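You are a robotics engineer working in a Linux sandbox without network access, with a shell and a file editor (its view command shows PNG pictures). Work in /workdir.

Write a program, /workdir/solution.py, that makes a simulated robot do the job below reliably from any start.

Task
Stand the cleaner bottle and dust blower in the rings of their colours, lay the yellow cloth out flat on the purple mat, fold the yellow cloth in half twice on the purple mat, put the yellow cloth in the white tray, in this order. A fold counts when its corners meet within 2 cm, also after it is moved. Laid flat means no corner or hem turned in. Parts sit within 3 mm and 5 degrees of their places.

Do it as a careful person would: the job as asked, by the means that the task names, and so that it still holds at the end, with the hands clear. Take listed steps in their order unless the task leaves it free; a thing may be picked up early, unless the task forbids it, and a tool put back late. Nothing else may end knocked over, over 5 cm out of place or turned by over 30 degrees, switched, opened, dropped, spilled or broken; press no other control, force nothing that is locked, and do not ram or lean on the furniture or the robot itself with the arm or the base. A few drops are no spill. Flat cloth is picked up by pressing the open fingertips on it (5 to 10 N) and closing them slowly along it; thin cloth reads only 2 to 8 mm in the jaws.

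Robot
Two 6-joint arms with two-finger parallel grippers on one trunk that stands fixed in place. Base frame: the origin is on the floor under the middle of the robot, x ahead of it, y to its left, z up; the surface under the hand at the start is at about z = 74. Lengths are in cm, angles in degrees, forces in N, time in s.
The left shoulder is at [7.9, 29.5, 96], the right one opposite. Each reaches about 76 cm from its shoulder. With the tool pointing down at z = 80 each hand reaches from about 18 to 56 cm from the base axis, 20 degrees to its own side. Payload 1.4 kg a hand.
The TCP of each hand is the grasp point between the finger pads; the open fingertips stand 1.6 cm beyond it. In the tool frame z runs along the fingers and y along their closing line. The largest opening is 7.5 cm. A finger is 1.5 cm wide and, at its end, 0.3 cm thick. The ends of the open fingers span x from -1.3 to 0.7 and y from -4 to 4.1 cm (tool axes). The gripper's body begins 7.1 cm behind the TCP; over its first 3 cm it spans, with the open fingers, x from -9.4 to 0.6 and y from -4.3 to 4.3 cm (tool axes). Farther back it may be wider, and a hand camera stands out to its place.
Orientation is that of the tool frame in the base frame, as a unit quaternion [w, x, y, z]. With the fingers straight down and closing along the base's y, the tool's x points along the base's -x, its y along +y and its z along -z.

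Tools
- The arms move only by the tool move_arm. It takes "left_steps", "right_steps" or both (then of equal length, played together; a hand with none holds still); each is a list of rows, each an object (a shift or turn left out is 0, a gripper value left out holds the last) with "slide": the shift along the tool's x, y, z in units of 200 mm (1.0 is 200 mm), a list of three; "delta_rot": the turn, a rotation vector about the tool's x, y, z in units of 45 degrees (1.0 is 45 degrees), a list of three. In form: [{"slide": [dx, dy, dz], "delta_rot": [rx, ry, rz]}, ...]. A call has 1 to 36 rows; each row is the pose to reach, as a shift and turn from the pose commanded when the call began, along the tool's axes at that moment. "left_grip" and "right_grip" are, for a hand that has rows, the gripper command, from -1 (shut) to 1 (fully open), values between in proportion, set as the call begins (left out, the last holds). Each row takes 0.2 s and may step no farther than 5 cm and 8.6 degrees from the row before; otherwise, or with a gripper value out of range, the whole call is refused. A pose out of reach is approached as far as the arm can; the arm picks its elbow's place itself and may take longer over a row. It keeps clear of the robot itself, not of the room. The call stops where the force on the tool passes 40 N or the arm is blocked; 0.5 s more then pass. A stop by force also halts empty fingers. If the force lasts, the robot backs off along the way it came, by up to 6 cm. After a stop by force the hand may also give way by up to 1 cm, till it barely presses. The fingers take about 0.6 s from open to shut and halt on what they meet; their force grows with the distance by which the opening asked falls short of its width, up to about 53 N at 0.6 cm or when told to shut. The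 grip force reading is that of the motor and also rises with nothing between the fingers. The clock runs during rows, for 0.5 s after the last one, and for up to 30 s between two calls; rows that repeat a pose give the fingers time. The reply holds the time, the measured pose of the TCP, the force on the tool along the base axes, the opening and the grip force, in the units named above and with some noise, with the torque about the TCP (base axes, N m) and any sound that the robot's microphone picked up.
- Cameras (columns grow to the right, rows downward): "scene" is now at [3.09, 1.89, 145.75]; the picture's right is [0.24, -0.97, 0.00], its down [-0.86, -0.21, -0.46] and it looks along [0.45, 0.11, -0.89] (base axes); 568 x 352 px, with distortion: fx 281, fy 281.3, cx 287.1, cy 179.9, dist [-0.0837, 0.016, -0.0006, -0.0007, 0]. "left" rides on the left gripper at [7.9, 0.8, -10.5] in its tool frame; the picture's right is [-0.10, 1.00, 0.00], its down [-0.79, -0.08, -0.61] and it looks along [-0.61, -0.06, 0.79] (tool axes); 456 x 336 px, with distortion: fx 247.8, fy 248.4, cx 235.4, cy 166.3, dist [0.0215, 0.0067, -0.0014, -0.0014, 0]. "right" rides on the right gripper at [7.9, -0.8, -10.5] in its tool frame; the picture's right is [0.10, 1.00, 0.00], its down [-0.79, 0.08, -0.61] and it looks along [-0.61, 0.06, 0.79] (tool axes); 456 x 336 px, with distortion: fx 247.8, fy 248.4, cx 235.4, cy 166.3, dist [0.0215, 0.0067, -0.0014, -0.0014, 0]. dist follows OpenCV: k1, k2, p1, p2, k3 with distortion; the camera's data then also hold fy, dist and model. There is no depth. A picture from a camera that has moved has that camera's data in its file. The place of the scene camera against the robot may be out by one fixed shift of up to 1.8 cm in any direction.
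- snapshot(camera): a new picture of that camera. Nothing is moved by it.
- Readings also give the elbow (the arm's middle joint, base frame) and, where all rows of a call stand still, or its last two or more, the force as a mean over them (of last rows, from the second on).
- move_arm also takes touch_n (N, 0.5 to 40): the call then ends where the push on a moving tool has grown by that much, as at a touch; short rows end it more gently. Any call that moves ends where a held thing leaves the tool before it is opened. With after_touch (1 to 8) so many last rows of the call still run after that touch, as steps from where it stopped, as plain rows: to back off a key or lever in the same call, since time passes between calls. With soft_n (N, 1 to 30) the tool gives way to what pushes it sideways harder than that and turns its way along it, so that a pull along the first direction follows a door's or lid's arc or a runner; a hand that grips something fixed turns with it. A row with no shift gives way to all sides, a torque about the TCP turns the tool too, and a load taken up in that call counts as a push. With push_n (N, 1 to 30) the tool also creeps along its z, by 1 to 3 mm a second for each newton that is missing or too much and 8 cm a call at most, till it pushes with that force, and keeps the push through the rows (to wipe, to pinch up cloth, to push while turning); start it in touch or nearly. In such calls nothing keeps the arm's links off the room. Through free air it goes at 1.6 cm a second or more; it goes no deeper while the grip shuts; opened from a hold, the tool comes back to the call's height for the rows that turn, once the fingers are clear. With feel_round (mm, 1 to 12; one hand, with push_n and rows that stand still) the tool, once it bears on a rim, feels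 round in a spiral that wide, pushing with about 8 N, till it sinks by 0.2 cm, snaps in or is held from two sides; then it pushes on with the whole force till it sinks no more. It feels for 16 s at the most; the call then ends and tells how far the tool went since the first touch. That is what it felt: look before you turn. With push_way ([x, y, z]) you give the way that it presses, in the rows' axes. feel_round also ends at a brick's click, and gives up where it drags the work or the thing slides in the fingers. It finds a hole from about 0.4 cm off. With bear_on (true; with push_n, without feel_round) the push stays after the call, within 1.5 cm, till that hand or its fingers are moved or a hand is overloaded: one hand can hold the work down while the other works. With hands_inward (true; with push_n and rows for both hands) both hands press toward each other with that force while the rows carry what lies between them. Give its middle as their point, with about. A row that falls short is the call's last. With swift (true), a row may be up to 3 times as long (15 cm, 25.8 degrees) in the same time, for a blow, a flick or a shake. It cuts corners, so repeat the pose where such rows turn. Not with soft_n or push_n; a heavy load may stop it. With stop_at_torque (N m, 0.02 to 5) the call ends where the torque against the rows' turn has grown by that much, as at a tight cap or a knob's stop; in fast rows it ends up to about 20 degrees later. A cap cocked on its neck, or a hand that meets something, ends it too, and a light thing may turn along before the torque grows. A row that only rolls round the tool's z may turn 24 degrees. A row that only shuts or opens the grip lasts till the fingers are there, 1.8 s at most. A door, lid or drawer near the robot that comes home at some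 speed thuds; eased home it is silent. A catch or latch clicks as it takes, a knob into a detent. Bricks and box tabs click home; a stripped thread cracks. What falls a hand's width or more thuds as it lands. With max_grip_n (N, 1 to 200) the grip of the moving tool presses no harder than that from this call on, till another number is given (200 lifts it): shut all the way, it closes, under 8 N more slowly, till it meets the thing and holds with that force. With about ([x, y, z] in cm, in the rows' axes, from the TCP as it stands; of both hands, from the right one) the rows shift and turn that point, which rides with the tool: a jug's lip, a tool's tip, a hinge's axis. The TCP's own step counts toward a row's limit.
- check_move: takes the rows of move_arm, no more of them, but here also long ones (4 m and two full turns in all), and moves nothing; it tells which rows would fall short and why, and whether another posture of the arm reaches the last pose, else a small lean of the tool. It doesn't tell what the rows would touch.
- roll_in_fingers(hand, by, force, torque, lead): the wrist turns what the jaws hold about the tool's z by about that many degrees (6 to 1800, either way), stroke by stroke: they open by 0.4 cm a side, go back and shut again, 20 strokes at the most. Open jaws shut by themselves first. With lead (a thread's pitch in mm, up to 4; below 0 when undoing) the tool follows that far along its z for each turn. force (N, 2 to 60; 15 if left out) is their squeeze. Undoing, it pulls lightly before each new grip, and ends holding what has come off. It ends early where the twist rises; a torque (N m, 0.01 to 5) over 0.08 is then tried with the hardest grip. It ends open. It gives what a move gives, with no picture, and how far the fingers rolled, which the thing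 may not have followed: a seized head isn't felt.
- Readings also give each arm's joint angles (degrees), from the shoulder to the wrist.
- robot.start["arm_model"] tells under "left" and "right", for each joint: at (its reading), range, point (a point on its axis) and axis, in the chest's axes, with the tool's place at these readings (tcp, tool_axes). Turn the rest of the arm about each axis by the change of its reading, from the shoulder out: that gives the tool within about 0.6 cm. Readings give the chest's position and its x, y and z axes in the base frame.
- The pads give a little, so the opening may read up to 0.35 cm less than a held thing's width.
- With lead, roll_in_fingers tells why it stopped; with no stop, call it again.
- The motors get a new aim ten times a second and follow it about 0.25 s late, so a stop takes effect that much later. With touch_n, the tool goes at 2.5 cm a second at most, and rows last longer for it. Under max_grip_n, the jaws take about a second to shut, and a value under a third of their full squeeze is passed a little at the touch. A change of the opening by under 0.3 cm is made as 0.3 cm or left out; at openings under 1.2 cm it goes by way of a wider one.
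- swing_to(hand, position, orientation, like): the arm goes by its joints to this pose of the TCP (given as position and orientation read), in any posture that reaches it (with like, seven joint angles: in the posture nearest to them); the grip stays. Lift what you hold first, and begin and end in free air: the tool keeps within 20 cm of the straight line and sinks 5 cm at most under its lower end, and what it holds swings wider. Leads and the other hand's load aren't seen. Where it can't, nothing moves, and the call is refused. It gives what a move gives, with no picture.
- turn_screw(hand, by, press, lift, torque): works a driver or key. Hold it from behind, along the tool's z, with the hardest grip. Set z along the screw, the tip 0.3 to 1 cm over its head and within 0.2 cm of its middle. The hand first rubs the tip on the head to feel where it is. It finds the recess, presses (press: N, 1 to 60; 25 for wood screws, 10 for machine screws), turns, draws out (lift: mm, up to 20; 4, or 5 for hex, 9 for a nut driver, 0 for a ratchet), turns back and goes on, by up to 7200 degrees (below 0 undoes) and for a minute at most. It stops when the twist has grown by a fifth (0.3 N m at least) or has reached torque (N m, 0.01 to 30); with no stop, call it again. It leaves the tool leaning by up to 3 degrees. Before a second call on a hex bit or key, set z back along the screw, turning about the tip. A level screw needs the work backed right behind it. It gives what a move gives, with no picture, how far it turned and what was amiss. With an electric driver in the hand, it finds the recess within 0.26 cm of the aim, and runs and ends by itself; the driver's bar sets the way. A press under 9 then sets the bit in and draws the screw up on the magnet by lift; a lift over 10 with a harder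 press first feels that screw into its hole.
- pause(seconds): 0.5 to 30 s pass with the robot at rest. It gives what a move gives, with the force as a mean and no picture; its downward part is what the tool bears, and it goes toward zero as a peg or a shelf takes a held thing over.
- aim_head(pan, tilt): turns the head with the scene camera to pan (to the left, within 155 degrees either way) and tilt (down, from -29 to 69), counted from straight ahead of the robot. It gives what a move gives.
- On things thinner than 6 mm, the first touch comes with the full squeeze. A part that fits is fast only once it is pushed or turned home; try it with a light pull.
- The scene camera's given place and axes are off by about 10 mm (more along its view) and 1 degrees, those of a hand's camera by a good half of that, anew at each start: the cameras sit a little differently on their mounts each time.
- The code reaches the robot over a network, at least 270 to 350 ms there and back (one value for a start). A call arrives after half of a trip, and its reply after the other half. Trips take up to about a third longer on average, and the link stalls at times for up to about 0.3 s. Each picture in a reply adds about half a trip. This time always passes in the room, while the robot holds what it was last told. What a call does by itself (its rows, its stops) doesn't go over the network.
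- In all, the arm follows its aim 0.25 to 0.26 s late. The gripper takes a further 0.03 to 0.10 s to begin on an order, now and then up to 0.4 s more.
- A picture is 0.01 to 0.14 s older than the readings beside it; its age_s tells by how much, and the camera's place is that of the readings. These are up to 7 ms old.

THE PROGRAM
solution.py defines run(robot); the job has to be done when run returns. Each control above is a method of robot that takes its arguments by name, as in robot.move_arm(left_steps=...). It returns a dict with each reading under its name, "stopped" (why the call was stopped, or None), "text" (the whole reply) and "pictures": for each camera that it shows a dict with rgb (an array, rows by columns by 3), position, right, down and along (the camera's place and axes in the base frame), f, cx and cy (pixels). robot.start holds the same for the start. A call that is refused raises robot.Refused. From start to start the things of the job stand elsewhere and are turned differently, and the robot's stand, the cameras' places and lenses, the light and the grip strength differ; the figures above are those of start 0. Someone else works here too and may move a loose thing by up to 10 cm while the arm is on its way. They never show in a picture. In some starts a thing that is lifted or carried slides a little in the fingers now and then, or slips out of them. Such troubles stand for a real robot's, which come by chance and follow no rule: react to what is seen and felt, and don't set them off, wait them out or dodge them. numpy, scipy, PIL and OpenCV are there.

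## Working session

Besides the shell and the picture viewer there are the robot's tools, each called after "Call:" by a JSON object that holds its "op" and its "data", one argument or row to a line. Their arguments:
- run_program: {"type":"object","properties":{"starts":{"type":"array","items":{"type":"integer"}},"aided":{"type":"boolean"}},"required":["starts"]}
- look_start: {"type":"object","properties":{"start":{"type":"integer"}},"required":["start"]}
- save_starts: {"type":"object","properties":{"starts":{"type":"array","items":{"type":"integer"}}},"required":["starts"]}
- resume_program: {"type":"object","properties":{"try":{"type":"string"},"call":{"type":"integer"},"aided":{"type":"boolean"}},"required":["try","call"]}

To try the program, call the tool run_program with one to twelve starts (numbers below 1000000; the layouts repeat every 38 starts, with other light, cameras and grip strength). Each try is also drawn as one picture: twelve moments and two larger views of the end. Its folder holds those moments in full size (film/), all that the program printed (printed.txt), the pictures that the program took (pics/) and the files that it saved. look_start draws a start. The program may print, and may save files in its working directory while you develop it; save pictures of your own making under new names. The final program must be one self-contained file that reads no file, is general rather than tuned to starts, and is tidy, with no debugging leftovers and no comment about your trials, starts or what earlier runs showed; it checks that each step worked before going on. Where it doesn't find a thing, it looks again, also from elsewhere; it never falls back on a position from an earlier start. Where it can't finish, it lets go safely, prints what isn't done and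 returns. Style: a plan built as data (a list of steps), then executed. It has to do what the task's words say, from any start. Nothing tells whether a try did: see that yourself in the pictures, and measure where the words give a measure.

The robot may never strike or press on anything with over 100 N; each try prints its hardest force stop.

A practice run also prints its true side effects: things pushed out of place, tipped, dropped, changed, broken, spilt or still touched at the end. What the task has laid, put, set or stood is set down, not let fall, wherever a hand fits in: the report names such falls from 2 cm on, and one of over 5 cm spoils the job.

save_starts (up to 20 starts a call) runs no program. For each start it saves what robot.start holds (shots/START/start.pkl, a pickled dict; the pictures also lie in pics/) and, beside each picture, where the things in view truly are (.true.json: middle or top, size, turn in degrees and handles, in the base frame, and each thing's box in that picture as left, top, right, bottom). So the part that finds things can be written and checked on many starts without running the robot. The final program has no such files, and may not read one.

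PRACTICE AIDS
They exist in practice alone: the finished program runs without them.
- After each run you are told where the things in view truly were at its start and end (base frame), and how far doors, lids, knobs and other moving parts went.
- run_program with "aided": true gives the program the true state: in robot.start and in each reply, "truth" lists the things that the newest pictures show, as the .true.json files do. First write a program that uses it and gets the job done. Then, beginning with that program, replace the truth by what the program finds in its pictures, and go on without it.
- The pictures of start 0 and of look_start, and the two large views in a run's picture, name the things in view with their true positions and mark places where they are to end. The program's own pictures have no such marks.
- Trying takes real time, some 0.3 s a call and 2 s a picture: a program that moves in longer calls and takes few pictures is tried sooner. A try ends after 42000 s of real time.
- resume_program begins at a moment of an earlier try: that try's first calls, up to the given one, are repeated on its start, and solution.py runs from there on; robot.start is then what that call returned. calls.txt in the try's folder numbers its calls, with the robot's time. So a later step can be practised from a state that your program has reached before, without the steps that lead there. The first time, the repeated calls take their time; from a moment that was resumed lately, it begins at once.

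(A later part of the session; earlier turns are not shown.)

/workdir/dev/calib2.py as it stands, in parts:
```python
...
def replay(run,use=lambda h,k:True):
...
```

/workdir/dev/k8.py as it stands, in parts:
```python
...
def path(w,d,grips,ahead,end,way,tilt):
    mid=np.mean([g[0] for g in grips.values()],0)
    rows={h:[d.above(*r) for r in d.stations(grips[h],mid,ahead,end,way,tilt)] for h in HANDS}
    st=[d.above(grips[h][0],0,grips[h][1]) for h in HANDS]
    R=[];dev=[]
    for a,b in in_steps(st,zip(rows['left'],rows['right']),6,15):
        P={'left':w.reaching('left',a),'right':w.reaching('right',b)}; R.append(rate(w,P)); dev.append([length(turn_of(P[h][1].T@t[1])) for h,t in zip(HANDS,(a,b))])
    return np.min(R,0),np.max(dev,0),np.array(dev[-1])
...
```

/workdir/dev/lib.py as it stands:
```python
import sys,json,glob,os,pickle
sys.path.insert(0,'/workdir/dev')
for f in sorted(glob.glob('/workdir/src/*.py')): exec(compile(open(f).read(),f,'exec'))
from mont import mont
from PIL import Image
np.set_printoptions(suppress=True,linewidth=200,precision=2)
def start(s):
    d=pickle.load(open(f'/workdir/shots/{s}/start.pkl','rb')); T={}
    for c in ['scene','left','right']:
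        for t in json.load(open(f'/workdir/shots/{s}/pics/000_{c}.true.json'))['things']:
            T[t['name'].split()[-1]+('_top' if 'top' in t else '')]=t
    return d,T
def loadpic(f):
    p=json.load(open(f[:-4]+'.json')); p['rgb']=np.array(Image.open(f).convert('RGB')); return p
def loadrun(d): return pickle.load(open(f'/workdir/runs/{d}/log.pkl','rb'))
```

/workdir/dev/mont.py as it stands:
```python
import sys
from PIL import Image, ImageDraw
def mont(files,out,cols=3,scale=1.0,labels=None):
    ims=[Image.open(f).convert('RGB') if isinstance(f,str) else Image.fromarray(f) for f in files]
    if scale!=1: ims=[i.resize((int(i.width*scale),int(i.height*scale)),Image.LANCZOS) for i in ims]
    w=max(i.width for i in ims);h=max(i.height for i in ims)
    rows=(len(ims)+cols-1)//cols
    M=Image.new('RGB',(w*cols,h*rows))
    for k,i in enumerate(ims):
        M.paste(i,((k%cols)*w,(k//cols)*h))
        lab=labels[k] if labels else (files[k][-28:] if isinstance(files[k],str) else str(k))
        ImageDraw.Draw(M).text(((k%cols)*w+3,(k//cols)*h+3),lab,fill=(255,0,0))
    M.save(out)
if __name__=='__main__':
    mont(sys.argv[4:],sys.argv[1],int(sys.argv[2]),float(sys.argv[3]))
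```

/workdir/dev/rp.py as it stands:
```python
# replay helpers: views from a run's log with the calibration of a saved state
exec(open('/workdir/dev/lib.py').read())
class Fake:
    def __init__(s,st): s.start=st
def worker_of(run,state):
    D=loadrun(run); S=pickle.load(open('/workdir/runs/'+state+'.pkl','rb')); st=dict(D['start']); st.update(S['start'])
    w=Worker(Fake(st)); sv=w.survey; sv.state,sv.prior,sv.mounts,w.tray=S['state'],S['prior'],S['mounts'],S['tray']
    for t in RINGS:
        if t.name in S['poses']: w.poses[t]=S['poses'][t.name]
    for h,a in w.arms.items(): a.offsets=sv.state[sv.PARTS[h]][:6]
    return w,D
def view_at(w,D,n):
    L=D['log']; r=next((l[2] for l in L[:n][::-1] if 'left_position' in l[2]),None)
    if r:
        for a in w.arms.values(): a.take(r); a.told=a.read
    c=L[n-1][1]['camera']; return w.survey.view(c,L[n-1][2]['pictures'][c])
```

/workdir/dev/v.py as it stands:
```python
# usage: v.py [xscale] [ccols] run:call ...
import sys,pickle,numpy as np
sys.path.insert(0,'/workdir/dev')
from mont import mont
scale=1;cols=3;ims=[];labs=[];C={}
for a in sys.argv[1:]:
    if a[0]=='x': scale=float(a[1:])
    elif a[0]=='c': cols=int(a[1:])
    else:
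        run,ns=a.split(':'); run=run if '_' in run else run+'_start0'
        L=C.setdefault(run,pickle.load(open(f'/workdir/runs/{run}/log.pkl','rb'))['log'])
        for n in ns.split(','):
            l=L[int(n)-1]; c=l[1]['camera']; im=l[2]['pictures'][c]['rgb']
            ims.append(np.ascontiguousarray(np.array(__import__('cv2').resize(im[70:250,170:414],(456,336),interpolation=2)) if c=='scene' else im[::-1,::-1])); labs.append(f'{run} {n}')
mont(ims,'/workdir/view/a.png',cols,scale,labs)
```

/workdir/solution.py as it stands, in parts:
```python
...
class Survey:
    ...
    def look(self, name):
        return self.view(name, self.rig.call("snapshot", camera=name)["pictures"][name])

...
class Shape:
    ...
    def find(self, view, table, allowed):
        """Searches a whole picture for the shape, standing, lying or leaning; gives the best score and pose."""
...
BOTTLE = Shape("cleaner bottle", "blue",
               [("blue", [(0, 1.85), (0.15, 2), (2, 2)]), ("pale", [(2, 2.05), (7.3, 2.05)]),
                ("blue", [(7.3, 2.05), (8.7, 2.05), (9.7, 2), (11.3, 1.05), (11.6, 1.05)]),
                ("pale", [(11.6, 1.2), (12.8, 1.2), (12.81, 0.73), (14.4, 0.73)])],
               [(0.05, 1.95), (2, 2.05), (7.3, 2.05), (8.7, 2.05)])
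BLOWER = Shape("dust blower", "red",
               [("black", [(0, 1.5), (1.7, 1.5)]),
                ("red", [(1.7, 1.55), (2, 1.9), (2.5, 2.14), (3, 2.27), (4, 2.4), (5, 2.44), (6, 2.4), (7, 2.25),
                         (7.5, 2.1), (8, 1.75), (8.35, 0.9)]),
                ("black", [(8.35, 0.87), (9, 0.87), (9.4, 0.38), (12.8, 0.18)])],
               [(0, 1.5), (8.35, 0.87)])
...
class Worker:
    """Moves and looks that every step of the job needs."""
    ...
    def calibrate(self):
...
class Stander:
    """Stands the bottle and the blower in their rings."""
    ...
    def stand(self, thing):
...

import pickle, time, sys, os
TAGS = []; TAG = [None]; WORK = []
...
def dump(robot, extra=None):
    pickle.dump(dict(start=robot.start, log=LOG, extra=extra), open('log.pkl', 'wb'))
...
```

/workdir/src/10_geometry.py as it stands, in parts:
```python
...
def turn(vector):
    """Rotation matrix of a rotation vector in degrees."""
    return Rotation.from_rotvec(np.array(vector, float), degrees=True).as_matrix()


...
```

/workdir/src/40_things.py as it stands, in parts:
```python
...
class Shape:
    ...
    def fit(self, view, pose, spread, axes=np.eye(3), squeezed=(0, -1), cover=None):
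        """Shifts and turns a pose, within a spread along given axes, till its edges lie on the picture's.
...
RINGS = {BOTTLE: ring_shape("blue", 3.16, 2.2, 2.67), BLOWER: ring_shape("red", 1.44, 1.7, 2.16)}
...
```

```bash
cd /workdir && cat > dev/replay.py <<'EOF'
# replay a logged run through its own source; usage from other scripts: replay(run, patch)
import pickle,sys,os,re,numpy as np
class Done(Exception): pass
class Replayer:
    class Refused(Exception): pass
    def __init__(s,D): s.start=D['start']; s.log=D['log']; s.n=0
    def __getattr__(s,name):
        def f(**kw):
            if s.n>=len(s.log): raise Done()
            nm,k,r,_=s.log[s.n]; s.n+=1
            if nm!=name or (name=='snapshot' and k['camera']!=kw['camera']): print('DIVERGED at',s.n,nm,name); raise Done()
            return r
        return f
def source(run):
    src=open(f'/workdir/runs/{run}/solution.py').read()
    i=src.find('import pickle, time'); src=src[:i] if i>0 else src
    G={}; exec(compile(src,run,'exec'),G); return G
EOF
cat > dev/sa.py <<'EOF'
# standing analysis: collect see_ring / line_up cases with truth
exec(open('/workdir/dev/replay.py').read())
np.set_printoptions(suppress=True,linewidth=220,precision=2)
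run=sys.argv[1]; G=source(run); globals().update({k:v for k,v in G.items() if not k.startswith('__')})
run=sys.argv[1]
D=pickle.load(open(f'/workdir/runs/{run}/log.pkl','rb')); R=Replayer(D); w=Worker(R); S=Stander(w); cases=[]
def tr(key):
    for l in R.log[:R.n][::-1]:
        if l[0]=='snapshot':
            return next((t for t in l[2].get('truth',[]) if key in t['name']),None)
mat=next(t for r in [D['start']]+[l[2] for l in D['log']] for t in r.get('truth',[]) if 'mat' in t['name'] and 'top' in t)
def keep(kind,hand,thing,hold,**k):
    sv=w.survey
    cases.append(dict(kind=kind,n=R.n,hand=hand,thing=thing.name,hold=hold,joints=w.arms[hand].joints.copy(),pose=w.arms[hand].pose,goal=w.arms[hand].goal,truth=tr(thing.name),mat=mat,**k))
def wrapm(name,f):
    old=getattr(Stander,name)
    def g(self,*a,**k): r=old(self,*a,**k); f(r,*a,**k); return r
    setattr(Stander,name,g)
wrapm('pick',lambda r,h,t,g: keep('pick',h,t,r,seen=w.poses[t]))
wrapm('see_ring',lambda r,h,t,hold: keep('see_ring',h,t,r[0],before=hold,spot=r[1]))
wrapm('line_up',lambda r,h,t,hold,spot,yaw: keep('line_up',h,t,hold,before=spot,spot=r,yaw=yaw))
wrapm('lower',lambda r,h,hold,spot,yaw: keep('lower',h,CUR[0],hold,spot=spot,height=r))
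CUR=[None]
try:
    w.calibrate()
    for t in (BOTTLE,BLOWER): CUR[0]=t; S.stand(t)
except (Done,Trouble) as e: pass
sv=w.survey
os.makedirs('/workdir/cases',exist_ok=True)
pickle.dump(dict(state=sv.state,prior=sv.prior,mounts=sv.mounts,tray=w.tray,poses={},start={k:v for k,v in D['start'].items() if k in('arm_model','chest position')},cases=cases),open(f'/workdir/runs/{run}/cases.pkl','wb'))
print(run,len(cases))
EOF
ls runs | grep -E '^(089|108)_' | xargs -P2 -n1 python dev/sa.py
```

```text
089_start1 8
089_start13 8
089_start17 8
089_start12 39
089_start2 8
089_start21 14
089_start27 11
089_start3 8
089_start34 11
089_start5 8
089_start8 11
089_start9 8
108_start12 23
108_start13 8
108_start1 35
108_start17 8
108_start2 8
108_start27 8
108_start21 13
108_start3 17
108_start5 8
108_start8 17
108_start9 8
108_start34 37
```

```bash
cd /workdir && cat > dev/sb.py <<'EOF'
exec(open('/workdir/dev/rp.py').read())
RUNS=sorted(r for r in os.listdir('/workdir/runs') if os.path.exists(f'/workdir/runs/{r}/cases.pkl'))
def cases(kinds):
    for run in RUNS:
        w,D=worker_of(run,run+'/cases'); C=pickle.load(open(f'/workdir/runs/{run}/cases.pkl','rb'))['cases']
        for i,c in enumerate(C):
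            if c['kind'] in kinds and c['hold'] is not None:
                c['T']=BOTTLE if 'bottle' in c['thing'] else BLOWER
                c['ring']=np.array(c['mat']['top'])+[-1.6,43.3 if c['T'] is BOTTLE else 33.3,.4]
                yield run,w,D,c,C[:i],C[i+1:]
if __name__=='__main__':
  for run,w,D,c,prev,nxt in cases(['line_up']):
    T=c['T']; v=view_at(w,D,c['n']); A=turn([0,0,c['yaw']]); p,a=c['pose']; held=p+a@c['hold'][0],a@c['hold'][1]
    t=c['truth']; mid=held[0]+held[1][:,2]*T.height/2
    true=(c['ring']-np.array(t['centre']))@A; est=(c['spot']-mid)@A
    sh,pose=RINGS[T].fit(v,(c['spot'],np.eye(3)),[1,.5,.03,.1,.1,.1],A,cover=(T,held))
    sh2,pose2=RINGS[T].fit(v,(c['spot'],np.eye(3)),[1,.5,.5,.1,.1,.1],A,cover=(T,held))
    sr=[x for x in prev if x['kind']=='see_ring'][-1]
    print('%-12s %3d %s tilt %2d lean %2.0f err(true-est) %s | free depth share %.2f d %s | free z %.2f %s | low %.2f  ring est-true %s  held est-true %s'%(run,c['n'],T.name[-6:],t['tilt'],np.degrees(np.arccos(-a[2,2])),true-est,sh,((pose[0]-c['spot'])@A)[:2],sh2,(pose2[0]-c['spot'])@A,nxt[0].get('height',9) if nxt else 9,(c['spot']-c['ring'])@A,(mid-t['centre'])@A))
EOF
python dev/sb.py | sed 's/  */ /g' | cut -c1-200
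```

```text
089_start1 57 bottle tilt 0 lean 22 err(true-est) [-0.08 0.02 0.12] | free depth share 0.82 d [-0.17 0.01] | free z 0.85 [-0.05 -0. -0.23] | low 0.07 ring est-true [-0.48 0.35 -0.1 ] held est-true [-0
089_start1 79 blower tilt 1 lean 22 err(true-est) [ 0.45 -0.25 -0.19] | free depth share 0.84 d [ 0.19 -0.21] | free z 0.87 [ 0.33 -0.24 -0.2 ] | low -0.19 ring est-true [-0.96 0.41 -0.01] held est-tr
089_start12 58 bottle tilt 3 lean 20 err(true-est) [ 0.14 -0.01 -0.2 ] | free depth share 0.61 d [0.35 0.14] | free z 0.70 [ 0.51 0.17 -0.26] | low -0.17 ring est-true [-1.55 1.7 0.05] held est-true [
089_start12 80 blower tilt 1 lean 22 err(true-est) [ 0.63 -0.42 -0.14] | free depth share 0.28 d [ 0.16 -0.01] | free z 0.33 [ 0.2 -0.01 -0.07] | low 1.32 ring est-true [-2.65 0.61 -0.13] held est-tru
089_start12 89 blower tilt 4 lean 23 err(true-est) [ 0.31 -0.53 -0.09] | free depth share 0.49 d [ 0.35 -0.2 ] | free z 0.52 [ 0.35 -0.21 0.01] | low 1.40 ring est-true [-1.92 1.76 -0.14] held est-tru
089_start12 98 blower tilt 6 lean 24 err(true-est) [ 0.27 -0.69 0.07] | free depth share 0.30 d [ 0.19 -0.31] | free z 0.30 [ 0.06 -0.3 0.19] | low 1.38 ring est-true [-1.94 1.96 -0.14] held est-true 
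089_start12 107 blower tilt 9 lean 24 err(true-est) [ 0.2 -0.63 -0.07] | free depth share 0.32 d [ 0.19 -0.24] | free z 0.40 [ 0.1 -0.23 0.14] | low 1.50 ring est-true [-1.93 1.95 -0.13] held est-true
089_start12 116 blower tilt 10 lean 23 err(true-est) [ 0.15 -0.38 -0.05] | free depth share 0.66 d [ 0.28 -0.15] | free z 0.67 [ 0.35 -0.16 -0.09] | low 1.34 ring est-true [-1.92 1.62 -0.07] held est-
089_start12 125 blower tilt 13 lean 24 err(true-est) [ 0.13 -0.77 -0.05] | free depth share 0.30 d [ 0.16 -0.32] | free z 0.39 [ 0.06 -0.32 0.16] | low 1.34 ring est-true [-1.95 1.93 -0.13] held est-t
089_start12 134 blower tilt 15 lean 25 err(true-est) [ 0.03 -0.68 0.02] | free depth share 0.44 d [ 0.15 -0.33] | free z 0.50 [ 0.04 -0.32 0.17] | low 1.25 ring est-true [-1.92 1.91 -0.13] held est-tr
089_start12 143 blower tilt 18 lean 25 err(true-est) [ 0.06 -0.68 -0.01] | free depth share 0.36 d [ 0.11 -0.16] | free z 0.36 [ 0.1 -0.17 0.01] | low 1.54 ring est-true [-1.95 1.93 -0.12] held est-tr
089_start13 57 bottle tilt 1 lean 22 err(true-est) [-0.13 -0. 0.18] | free depth share 0.81 d [-0. -0.] | free z 0.88 [ 0.06 -0.02 -0.12] | low 0.16 ring est-true [-0.05 0.1 0.07] held est-true [-0.19
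089_start13 79 blower tilt 1 lean 33 err(true-est) [-0.24 -0.02 -0.07] | free depth share 0.89 d [-0.26 0.02] | free z 0.93 [-0.14 0.01 -0.15] | low -0.03 ring est-true [0.01 0.05 0.07] held est-true 
089_start17 57 bottle tilt 0 lean 21 err(true-est) [-0.07 0.05 0.16] | free depth share 0.79 d [ 0. -0.] | free z 0.82 [ 0.04 -0.01 -0.08] | low 0.12 ring est-true [ 0.15 -0.38 -0.08] held est-true [ 
089_start17 79 blower tilt 1 lean 23 err(true-est) [-0.04 0.04 0.13] | free depth share 0.91 d [-0.08 -0.01] | free z 0.90 [-0.1 -0.01 0.03] | low 0.06 ring est-true [ 0.13 -0.48 -0.17] held est-true 
089_start2 57 bottle tilt 1 lean 21 err(true-est) [-0.33 0.02 0.34] | free depth share 0.74 d [-0.04 0. ] | free z 0.78 [ 0.03 0. -0.13] | low 0.29 ring est-true [ 1.63 -0.84 -0.04] held est-true [ 1.
089_start2 80 blower tilt 0 lean 22 err(true-est) [-0.17 0.19 0.18] | free depth share 0.87 d [-0.03 0. ] | free z 0.87 [-0.01 0. -0.03] | low 0.15 ring est-true [ 1.69 -0.59 -0.09] held est-true [ 1.
089_start21 57 bottle tilt 11 lean 24 err(true-est) [ 0.15 -0.2 0.24] | free depth share 0.61 d [ 0.05 -0.02] | free z 0.70 [ 0.17 -0.04 -0.22] | low 3.29 ring est-true [-0.97 0.17 -0.2 ] held est-tru
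089_start21 66 bottle tilt 12 lean 24 err(true-est) [ 0.12 -0.08 0.28] | free depth share 0.64 d [0.11 0.23] | free z 0.64 [ 0.2 0.21 -0.14] | low 3.18 ring est-true [-0.93 0.09 -0.16] held est-true [
089_start21 75 bottle tilt 1 lean 22 err(true-est) [0.06 0. 0.11] | free depth share 0.66 d [ 0.51 -0.01] | free z 0.68 [ 0.43 -0. 0.15] | low -0.02 ring est-true [-0.96 0.04 -0.12] held est-true [-0.
089_start21 97 blower tilt 1 lean 17 err(true-est) [ 0.02 -0.02 0.06] | free depth share 0.90 d [0.1 0.02] | free z 0.92 [ 0.14 0.02 -0.09] | low 0.04 ring est-true [-1.18 -0.06 -0.23] held est-true [
089_start27 57 bottle tilt 1 lean 21 err(true-est) [-0.11 0.1 0.23] | free depth share 0.82 d [-0.01 -0.01] | free z 0.89 [ 0.11 -0.03 -0.23] | low 0.21 ring est-true [-1.45 0.43 -0.23] held est-true 
089_start27 79 blower tilt 3 lean 31 err(true-est) [-0.45 -0.02 0.07] | free depth share 0.88 d [-0.2 -0.04] | free z 0.95 [-0.05 -0.07 -0.18] | low 1.45 ring est-true [-1.44 0.12 -0.18] held est-true
089_start27 88 blower tilt 3 lean 31 err(true-est) [-0.32 -0.02 0.08] | free depth share 0.86 d [-0.09 0.01] | free z 0.94 [ 0.04 -0.01 -0.15] | low 0.19 ring est-true [-1.53 0.14 -0.22] held est-true
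089_start3 57 bottle tilt 1 lean 21 err(true-est) [-0.26 -0.05 0.32] | free depth share 0.83 d [-0.11 0.02] | free z 0.86 [-0.02 0.01 -0.18] | low 0.31 ring est-true [ 0.23 0.11 -0.09] held est-true [
089_start3 80 blower tilt 0 lean 22 err(true-est) [-0.12 -0.02 0.08] | free depth share 0.91 d [0. 0.] | free z 0.93 [ 0.04 -0. -0.07] | low 0.13 ring est-true [ 0.12 0.13 -0.12] held est-true [ 0. 0.
089_start34 57 bottle tilt 0 lean 22 err(true-est) [0.02 0.01 0.15] | free depth share 0.80 d [-0.02 0. ] | free z 0.83 [ 0.01 -0. -0.05] | low 0.06 ring est-true [ 0.2 -0.87 -0.14] held est-true [ 0.
089_start34 79 blower tilt 1 lean 33 err(true-est) [-0.12 -0.32 -0.02] | free depth share 0.87 d [-0.42 -0.28] | free z 0.89 [-0.28 -0.3 -0.16] | low 1.32 ring est-true [-0.08 -0.64 -0.03] held est-tr
089_start34 88 blower tilt 1 lean 33 err(true-est) [ 0.09 -0.04 -0.17] | free depth share 0.89 d [-0.14 -0.01] | free z 0.95 [-0. -0.02 -0.15] | low -0.12 ring est-true [-0.04 -0.98 -0.08] held est-tr
089_start5 57 bottle tilt 0 lean 22 err(true-est) [-0.17 0.06 0.13] | free depth share 0.84 d [-0.19 0.02] | free z 0.81 [-0.11 0.01 -0.16] | low 0.14 ring est-true [ 0.2 0.13 -0. ] held est-true [0.0
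089_start5 79 blower tilt 1 lean 22 err(true-est) [-0.23 0.12 0.16] | free depth share 0.90 d [0. 0.] | free z 0.93 [ 0.04 -0. -0.05] | low 0.12 ring est-true [ 0.15 0.21 -0.03] held est-true [-0.08 0
089_start8 57 bottle tilt 5 lean 22 err(true-est) [-0.59 0.06 0.66] | free depth share 0.42 d [-0.05 -0.04] | free z 0.47 [-0.12 -0.05 0.13] | low 3.84 ring est-true [ 1.85 -1.14 0.27] held est-true [
089_start8 66 bottle tilt 2 lean 22 err(true-est) [-0.48 -0.28 0.42] | free depth share 0.44 d [ 0.09 -0.26] | free z 0.34 [ 0.15 -0.23 -0.1 ] | low 0.31 ring est-true [ 1.82 -0.96 0.29] held est-true
089_start8 90 blower tilt 2 lean 24 err(true-est) [0.08 0.08 0.24] | free depth share 0.96 d [ 0.11 -0.01] | free z 0.94 [ 0.01 -0. 0.15] | low 0.28 ring est-true [ 1.76 -0.78 0.21] held est-true [ 1.
089_start9 57 bottle tilt 1 lean 21 err(true-est) [-0.12 -0.14 0.1 ] | free depth share 0.80 d [-0.08 0. ] | free z 0.87 [ 0. -0. -0.18] | low 0.12 ring est-true [ 0.92 -0.25 0.04] held est-true [ 0.8
089_start9 79 blower tilt 1 lean 32 err(true-est) [-0.02 -0.02 -0.06] | free depth share 0.90 d [-0.04 -0. ] | free z 0.88 [ 0.11 -0.01 -0.19] | low -0.07 ring est-true [ 0.7 -0.62 -0.01] held est-tru
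108_start1 57 bottle tilt 1 lean 22 err(true-est) [-0.07 -0.03 -0.02] | free depth share 0.78 d [-0.15 0.01] | free z 0.84 [-0.04 -0. -0.19] | low 0.03 ring est-true [-0.49 0.36 -0.08] held est-true [
108_start1 79 blower tilt 2 lean 22 err(true-est) [ 0.77 -0.28 -0.26] | free depth share 0.88 d [ 0.2 -0.22] | free z 0.91 [ 0.29 -0.24 -0.12] | low 1.27 ring est-true [-0.87 0.32 -0.03] held est-true
108_start1 88 blower tilt 0 lean 22 err(true-est) [ 0.93 -0.22 -0.33] | free depth share 0.86 d [ 0.12 -0.06] | free z 0.89 [ 0.21 -0.06 -0.13] | low 1.19 ring est-true [-0.79 0.16 -0.07] held est-tru
108_start1 97 blower tilt 0 lean 23 err(true-est) [ 0.88 -0.22 -0.27] | free depth share 0.87 d [ 0.11 -0.03] | free z 0.90 [ 0.2 -0.04 -0.13] | low 1.13 ring est-true [-0.76 0.22 -0.05] held est-true
108_start1 106 blower tilt 9 lean 26 err(true-est) [ 0.84 -0.11 -0.02] | free depth share 0.86 d [ 0.07 -0. ] | free z 0.90 [ 0.21 -0.01 -0.21] | low 1.50 ring est-true [-0.76 0.33 -0.08] held est-tru
108_start1 115 blower tilt 3 lean 42 err(true-est) [ 0.89 -0.18 -0.52] | free depth share 0.89 d [ 0.15 -0.01] | free z 0.91 [ 0.29 -0.02 -0.13] | low 1.06 ring est-true [-0.84 0.32 -0.03] held est-tr
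108_start1 124 blower tilt 9 lean 42 err(true-est) [ 1.02 -0.33 -0.45] | free depth share 0.86 d [ 0.32 -0.25] | free z 0.90 [ 0.41 -0.26 -0.08] | low 0.98 ring est-true [-0.96 0.33 -0.08] held est-tr
108_start1 133 blower tilt 18 lean 43 err(true-est) [ 0.79 -0.09 -0.45] | free depth share 0.92 d [ 0.15 -0.02] | free z 0.91 [ 0.21 -0.03 -0.05] | low 0.28 ring est-true [-0.75 0.11 -0.12] held est-t
108_start12 58 bottle tilt 2 lean 20 err(true-est) [ 0.26 0.09 -0.15] | free depth share 0.58 d [0.39 0.13] | free z 0.63 [ 0.48 0.14 -0.13] | low -0.13 ring est-true [-1.88 1.88 -0.08] held est-true 
108_start12 80 blower tilt 1 lean 22 err(true-est) [ 0.83 -0.52 -0.22] | free depth share 0.46 d [ 0.08 -0.03] | free z 0.46 [ 0.09 -0.04 -0.01] | low 1.29 ring est-true [-2.74 1.68 -0.27] held est-tr
108_start12 89 blower tilt 2 lean 24 err(true-est) [ 0.5 -0.17 -0.11] | free depth share 0.80 d [ 0.44 -0.06] | free z 0.86 [ 0.55 -0.08 -0.14] | low 1.33 ring est-true [-2.61 1.51 -0.26] held est-tru
108_start12 98 blower tilt 6 lean 25 err(true-est) [ 0.38 -0.17 0.03] | free depth share 0.87 d [ 0.38 -0.08] | free z 0.88 [ 0.53 -0.08 -0.2 ] | low 0.18 ring est-true [-2.59 1.53 -0.25] held est-tru
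108_start13 57 bottle tilt 0 lean 22 err(true-est) [-0.08 -0.02 0.04] | free depth share 0.82 d [-0.11 0.02] | free z 0.85 [-0.02 0.01 -0.18] | low 0.06 ring est-true [-0.04 0.25 0.08] held est-true [
108_start13 79 blower tilt 1 lean 33 err(true-est) [-0.26 -0.27 -0.05] | free depth share 0.92 d [-0.33 -0.18] | free z 0.94 [-0.18 -0.19 -0.17] | low -0.02 ring est-true [0.07 0.23 0.08] held est-tru
108_start17 57 bottle tilt 1 lean 21 err(true-est) [-0.18 0.03 0.32] | free depth share 0.81 d [ 0.02 -0. ] | free z 0.83 [ 0.04 -0.01 -0.05] | low 0.23 ring est-true [ 0.22 -0.47 -0.08] held est-true
108_start17 79 blower tilt 1 lean 21 err(true-est) [-0.25 0.06 0.13] | free depth share 0.88 d [0.01 0. ] | free z 0.88 [ 0.03 0. -0.04] | low 0.16 ring est-true [ 0.03 -0.32 -0.12] held est-true [-0.
108_start2 57 bottle tilt 2 lean 20 err(true-est) [-0.38 0.07 0.44] | free depth share 0.77 d [ 0.01 -0. ] | free z 0.80 [ 0.07 -0. -0.13] | low 0.40 ring est-true [ 1.74 -0.87 -0.06] held est-true [ 
108_start2 80 blower tilt 1 lean 22 err(true-est) [-0.03 0.09 0.01] | free depth share 0.88 d [-0.12 0.01] | free z 0.90 [-0.06 0.01 -0.1 ] | low 0.01 ring est-true [ 1.85 -0.5 -0.02] held est-true [ 
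108_start21 57 bottle tilt 39 lean 61 err(true-est) [-0.97 -0.35 -0.75] | free depth share 0.00 d [0. 0.] | free z 0.00 [0. 0. 0.] | low 0.15 ring est-true [-0.92 0.06 -0.23] held est-true [-1.89 -0.2
108_start27 57 bottle tilt 1 lean 21 err(true-est) [-0.11 0.04 0.19] | free depth share 0.78 d [-0.02 -0. ] | free z 0.83 [ 0.11 -0.01 -0.24] | low 0.19 ring est-true [-1.45 0.5 -0.24] held est-true [
108_start27 79 blower tilt 1 lean 32 err(true-est) [-0.18 0.03 0.05] | free depth share 0.91 d [-0.02 -0. ] | free z 0.91 [ 0.13 -0.03 -0.17] | low 0.14 ring est-true [-1.62 0.19 -0.24] held est-true 
108_start3 57 bottle tilt 1 lean 22 err(true-est) [-0.25 -0.01 0.28] | free depth share 0.76 d [-0.12 0.02] | free z 0.79 [-0.04 0.02 -0.15] | low 0.29 ring est-true [ 0.24 0.26 -0.08] held est-true [
108_start3 79 blower tilt 1 lean 32 err(true-est) [-0.36 -0.09 0.1 ] | free depth share 0.88 d [-0.23 -0.17] | free z 0.88 [-0.2 -0.17 -0.03] | low 1.52 ring est-true [ 0.38 0.18 -0.06] held est-true 
108_start3 88 blower tilt 1 lean 33 err(true-est) [-0.1 0.06 0.12] | free depth share 0.86 d [-0. 0.] | free z 0.86 [ 0.02 0. -0.03] | low 1.40 ring est-true [ 0.23 0.23 -0.07] held est-true [0.13 0.2
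108_start3 97 blower tilt 1 lean 33 err(true-est) [-0.22 0.09 0.15] | free depth share 0.90 d [-0.07 0.01] | free z 0.90 [-0.06 0. -0.02] | low 1.60 ring est-true [ 0.25 -0.02 -0.07] held est-true [0.
108_start3 106 blower tilt 1 lean 33 err(true-est) [-0.21 0.03 0.13] | free depth share 0.89 d [-0.03 -0. ] | free z 0.91 [-0. -0. -0.03] | low 0.17 ring est-true [ 0.23 0.19 -0.09] held est-true [0.0
108_start34 57 bottle tilt 1 lean 22 err(true-est) [ 0.06 -0.07 0.09] | free depth share 0.80 d [-0.11 0. ] | free z 0.79 [-0.04 -0. -0.13] | low 0.14 ring est-true [ 0.24 -0.94 -0.12] held est-true [
108_start34 79 blower tilt 1 lean 33 err(true-est) [-0.18 -0.38 0.01] | free depth share 0.89 d [-0.37 -0.17] | free z 0.90 [-0.29 -0.18 -0.09] | low 1.31 ring est-true [-0.08 -0.75 -0.08] held est-tr
108_start34 88 blower tilt 1 lean 33 err(true-est) [ 0.03 -0.05 0.59] | free depth share 0.83 d [-0.17 -0.01] | free z 0.86 [-0.1 -0.01 -0.07] | low 1.24 ring est-true [ 0.05 -1.02 -0.11] held est-tru
108_start34 97 blower tilt 1 lean 35 err(true-est) [ 0.25 0.01 -0.06] | free depth share 0.90 d [-0.05 0.01] | free z 0.97 [ 0.06 -0. -0.13] | low 1.26 ring est-true [ 0.24 -0.83 -0.13] held est-true 
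108_start34 106 blower tilt 2 lean 37 err(true-est) [ 0.37 0. -0.04] | free depth share 0.94 d [0.09 0. ] | free z 0.96 [ 0.19 -0.01 -0.1 ] | low 1.38 ring est-true [ 0.1 -0.97 -0.18] held est-true [ 
108_start34 115 blower tilt 4 lean 39 err(true-est) [ 0.67 -0.1 0.19] | free depth share 0.79 d [ 0.3 -0.11] | free z 0.86 [ 0.48 -0.13 -0.18] | low 1.62 ring est-true [-0.23 -0.9 -0.07] held est-true
108_start34 124 blower tilt 8 lean 40 err(true-est) [ 0.58 -0.2 0.12] | free depth share 0.82 d [ 0.33 -0.16] | free z 0.86 [ 0.5 -0.19 -0.17] | low 1.38 ring est-true [-0.24 -0.85 -0.08] held est-tru
108_start34 136 blower tilt 16 lean 42 err(true-est) [0.08 0.03 0.05] | free depth share 0.84 d [0.06 0.01] | free z 0.85 [ 0.18 0.02 -0.11] | low 1.38 ring est-true [ 0.18 -0.89 -0.16] held est-true 
108_start5 57 bottle tilt 1 lean 22 err(true-est) [-0.25 -0.01 0.21] | free depth share 0.82 d [-0.17 0.02] | free z 0.82 [-0.1 0.02 -0.13] | low 0.19 ring est-true [0.25 0.06 0.07] held est-true [-0.
108_start5 82 blower tilt 1 lean 23 err(true-est) [-0.09 0.07 0.16] | free depth share 0.91 d [0. 0.] | free z 0.91 [ 0.01 0. -0.01] | low 0.16 ring est-true [ 0.18 0.15 -0. ] held est-true [0.09 0.23
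108_start8 57 bottle tilt 3 lean 22 err(true-est) [-0.69 -0.63 0.51] | free depth share 0.29 d [-0.16 -0.2 ] | free z 0.27 [-0.09 -0.21 -0.13] | low 3.73 ring est-true [ 1.72 -0.8 0.25] held est-true 
108_start8 66 bottle tilt 1 lean 23 err(true-est) [-0.6 -0.4 0.42] | free depth share 0.29 d [ 0.1 -0.31] | free z 0.25 [ 0.16 -0.26 -0.13] | low 3.49 ring est-true [ 1.81 -0.9 0.28] held est-true [ 1
108_start8 75 bottle tilt 1 lean 23 err(true-est) [-0.5 -0.35 0.46] | free depth share 0.31 d [ 0.05 -0.12] | free z 0.31 [ 0.14 -0.12 -0.18] | low 3.59 ring est-true [ 1.82 -0.89 0.26] held est-true 
108_start8 84 bottle tilt 1 lean 24 err(true-est) [-0.49 -0.29 0.46] | free depth share 0.36 d [ 0.07 -0.33] | free z 0.43 [ 0.16 -0.29 0.07] | low 0.32 ring est-true [ 1.79 -0.9 0.28] held est-true [
108_start8 107 blower tilt 2 lean 23 err(true-est) [ 0. -0.02 0.24] | free depth share 0.94 d [-0.01 0. ] | free z 0.94 [-0.1 0.01 0.14] | low 0.25 ring est-true [ 1.87 -0.8 0.17] held est-true [ 1.87
108_start9 57 bottle tilt 1 lean 22 err(true-est) [-0.13 -0.02 0.05] | free depth share 0.83 d [-0.1 0. ] | free z 0.83 [-0.02 0. -0.17] | low 0.01 ring est-true [ 0.92 -0.26 0.05] held est-true [ 0.7
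108_start9 79 blower tilt 3 lean 33 err(true-est) [-0.05 0.07 -0.12] | free depth share 0.87 d [-0.13 0. ] | free z 0.89 [ 0.02 -0. -0.19] | low -0.12 ring est-true [ 0.7 -0.71 0.04] held est-true [ 0
```

```bash
cd /workdir && python dev/sl.py 108_start34 133 157 blower | cut -c1-130; python dev/v.py c4 x.8 108_start34:79,88,97,136,143,145,150,152 108_start8:54,57,66,84
```

```text
133 SNAP left see_ring | red dust blowe [46.6 39.4 85.5] 31
134 t235  l n7 [52.4 31.4 84.7] z[ 0.7  0.1 -0.8] gap 3.60 F[-2.  1. -0.] {}  []
135 t236  l n3 [52.7 31.5 84.1] z[ 0.7  0.1 -0.8] gap 3.60 F[-2.  0.  0.] {}  []
136 SNAP left line_up | red dust blowe [52.9 31.6 83.6] 16
137 t238  l n4 [52.1 31.8 83.3] z[ 0.7  0.1 -0.8] gap 3.60 F[ 0. -0.  0.] {}  []
138 t240  l n8 [52.4 31.8 82.7] z[ 0.7  0.1 -0.7] gap 3.60 F[-1. -0. -1.] {'touch_n': 5} stopped in row 5 (left hand): the force o
139 t242  l n6 [52.5 31.8 82.6] z[ 0.7  0.1 -0.7] gap 3.60 F[ 0.  0. -2.] {'touch_n': 7} stopped in row 3 (left hand): the force o
140 t244  l n3 [52.2 31.7 84.4] z[ 0.7  0.1 -0.7] gap 3.60 F[ 2.  0. -2.] {}  []
141 t246  l n6 [52.2 31.8 88. ] z[ 0.7  0.1 -0.7] gap 3.60 F[ 0. -0. -2.] {}  []
142 t250  l n14 [49.8 10.8 86.4] z[ 0.6 -0.2 -0.7] gap 3.52 F[-0. -0.  1.] {}  []
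143 SNAP left set_down | red dust blowe [50.  10.8 85.3] 25
144 t253  l n7 [49.7 10.8 83.7] z[ 0.6 -0.2 -0.7] gap 3.52 F[-0. -0.  1.] {}  []
145 SNAP left set_down | red dust blowe [50.  10.9 82.5] 25
146 t256  l n8 [50.3 10.6 81.5] z[ 0.7 -0.2 -0.7] gap 3.52 F[ 3. -1. -0.] {'touch_n': 5} stopped in row 8 (left hand): the force o
147 t258  l n1 [50.2 10.6 81.4] z[ 0.7 -0.2 -0.7] gap 7.50 F[ 1. -1. -2.] {'left_grip': 1.0}  []
148 t260  l n9 [39.8 14.9 88.2] z[ 0.7 -0.2 -0.7] gap 7.50 F[ 3. -1. -0.] {}  []
149 t264  l n16 [ 18.1  41.5 100.3] z[-0.  0. -1.] gap 7.50 F[-2. -0. -1.] {'left_grip': 1.0}  []
150 SNAP scene locate | red dust blowe [55.7  7.8 76.3] 86
151 t270  l n17 [44.3 11.6 90.5] z[ 0.3 -0.1 -0.9] gap 7.50 F[-3.  1.  0.] {'left_grip': 1.0}  []
152 SNAP left pick | red dust blowe [55.7  7.8 76.3] 86
153 t272  l n1 [44.4 11.7 90.5] z[ 0.3 -0.1 -0.9] gap 7.50 F[-2.  1.  1.] {}  []
154 t276  l n16 [ 18.1  41.5 100.4] z[-0.  0. -1.] gap 7.50 F[-1. -2. -2.] {'left_grip': 1.0}  []
155 SNAP scene locate | red dust blowe [55.7  7.8 76.3] 86
156 t282  l n17 [42.8 12.6 89. ] z[ 0.5 -0.2 -0.9] gap 7.50 F[-2.  1. -0.] {'left_grip': 1.0}  []
157 SNAP left pick | red dust blowe [55.7  7.8 76.3] 86
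```

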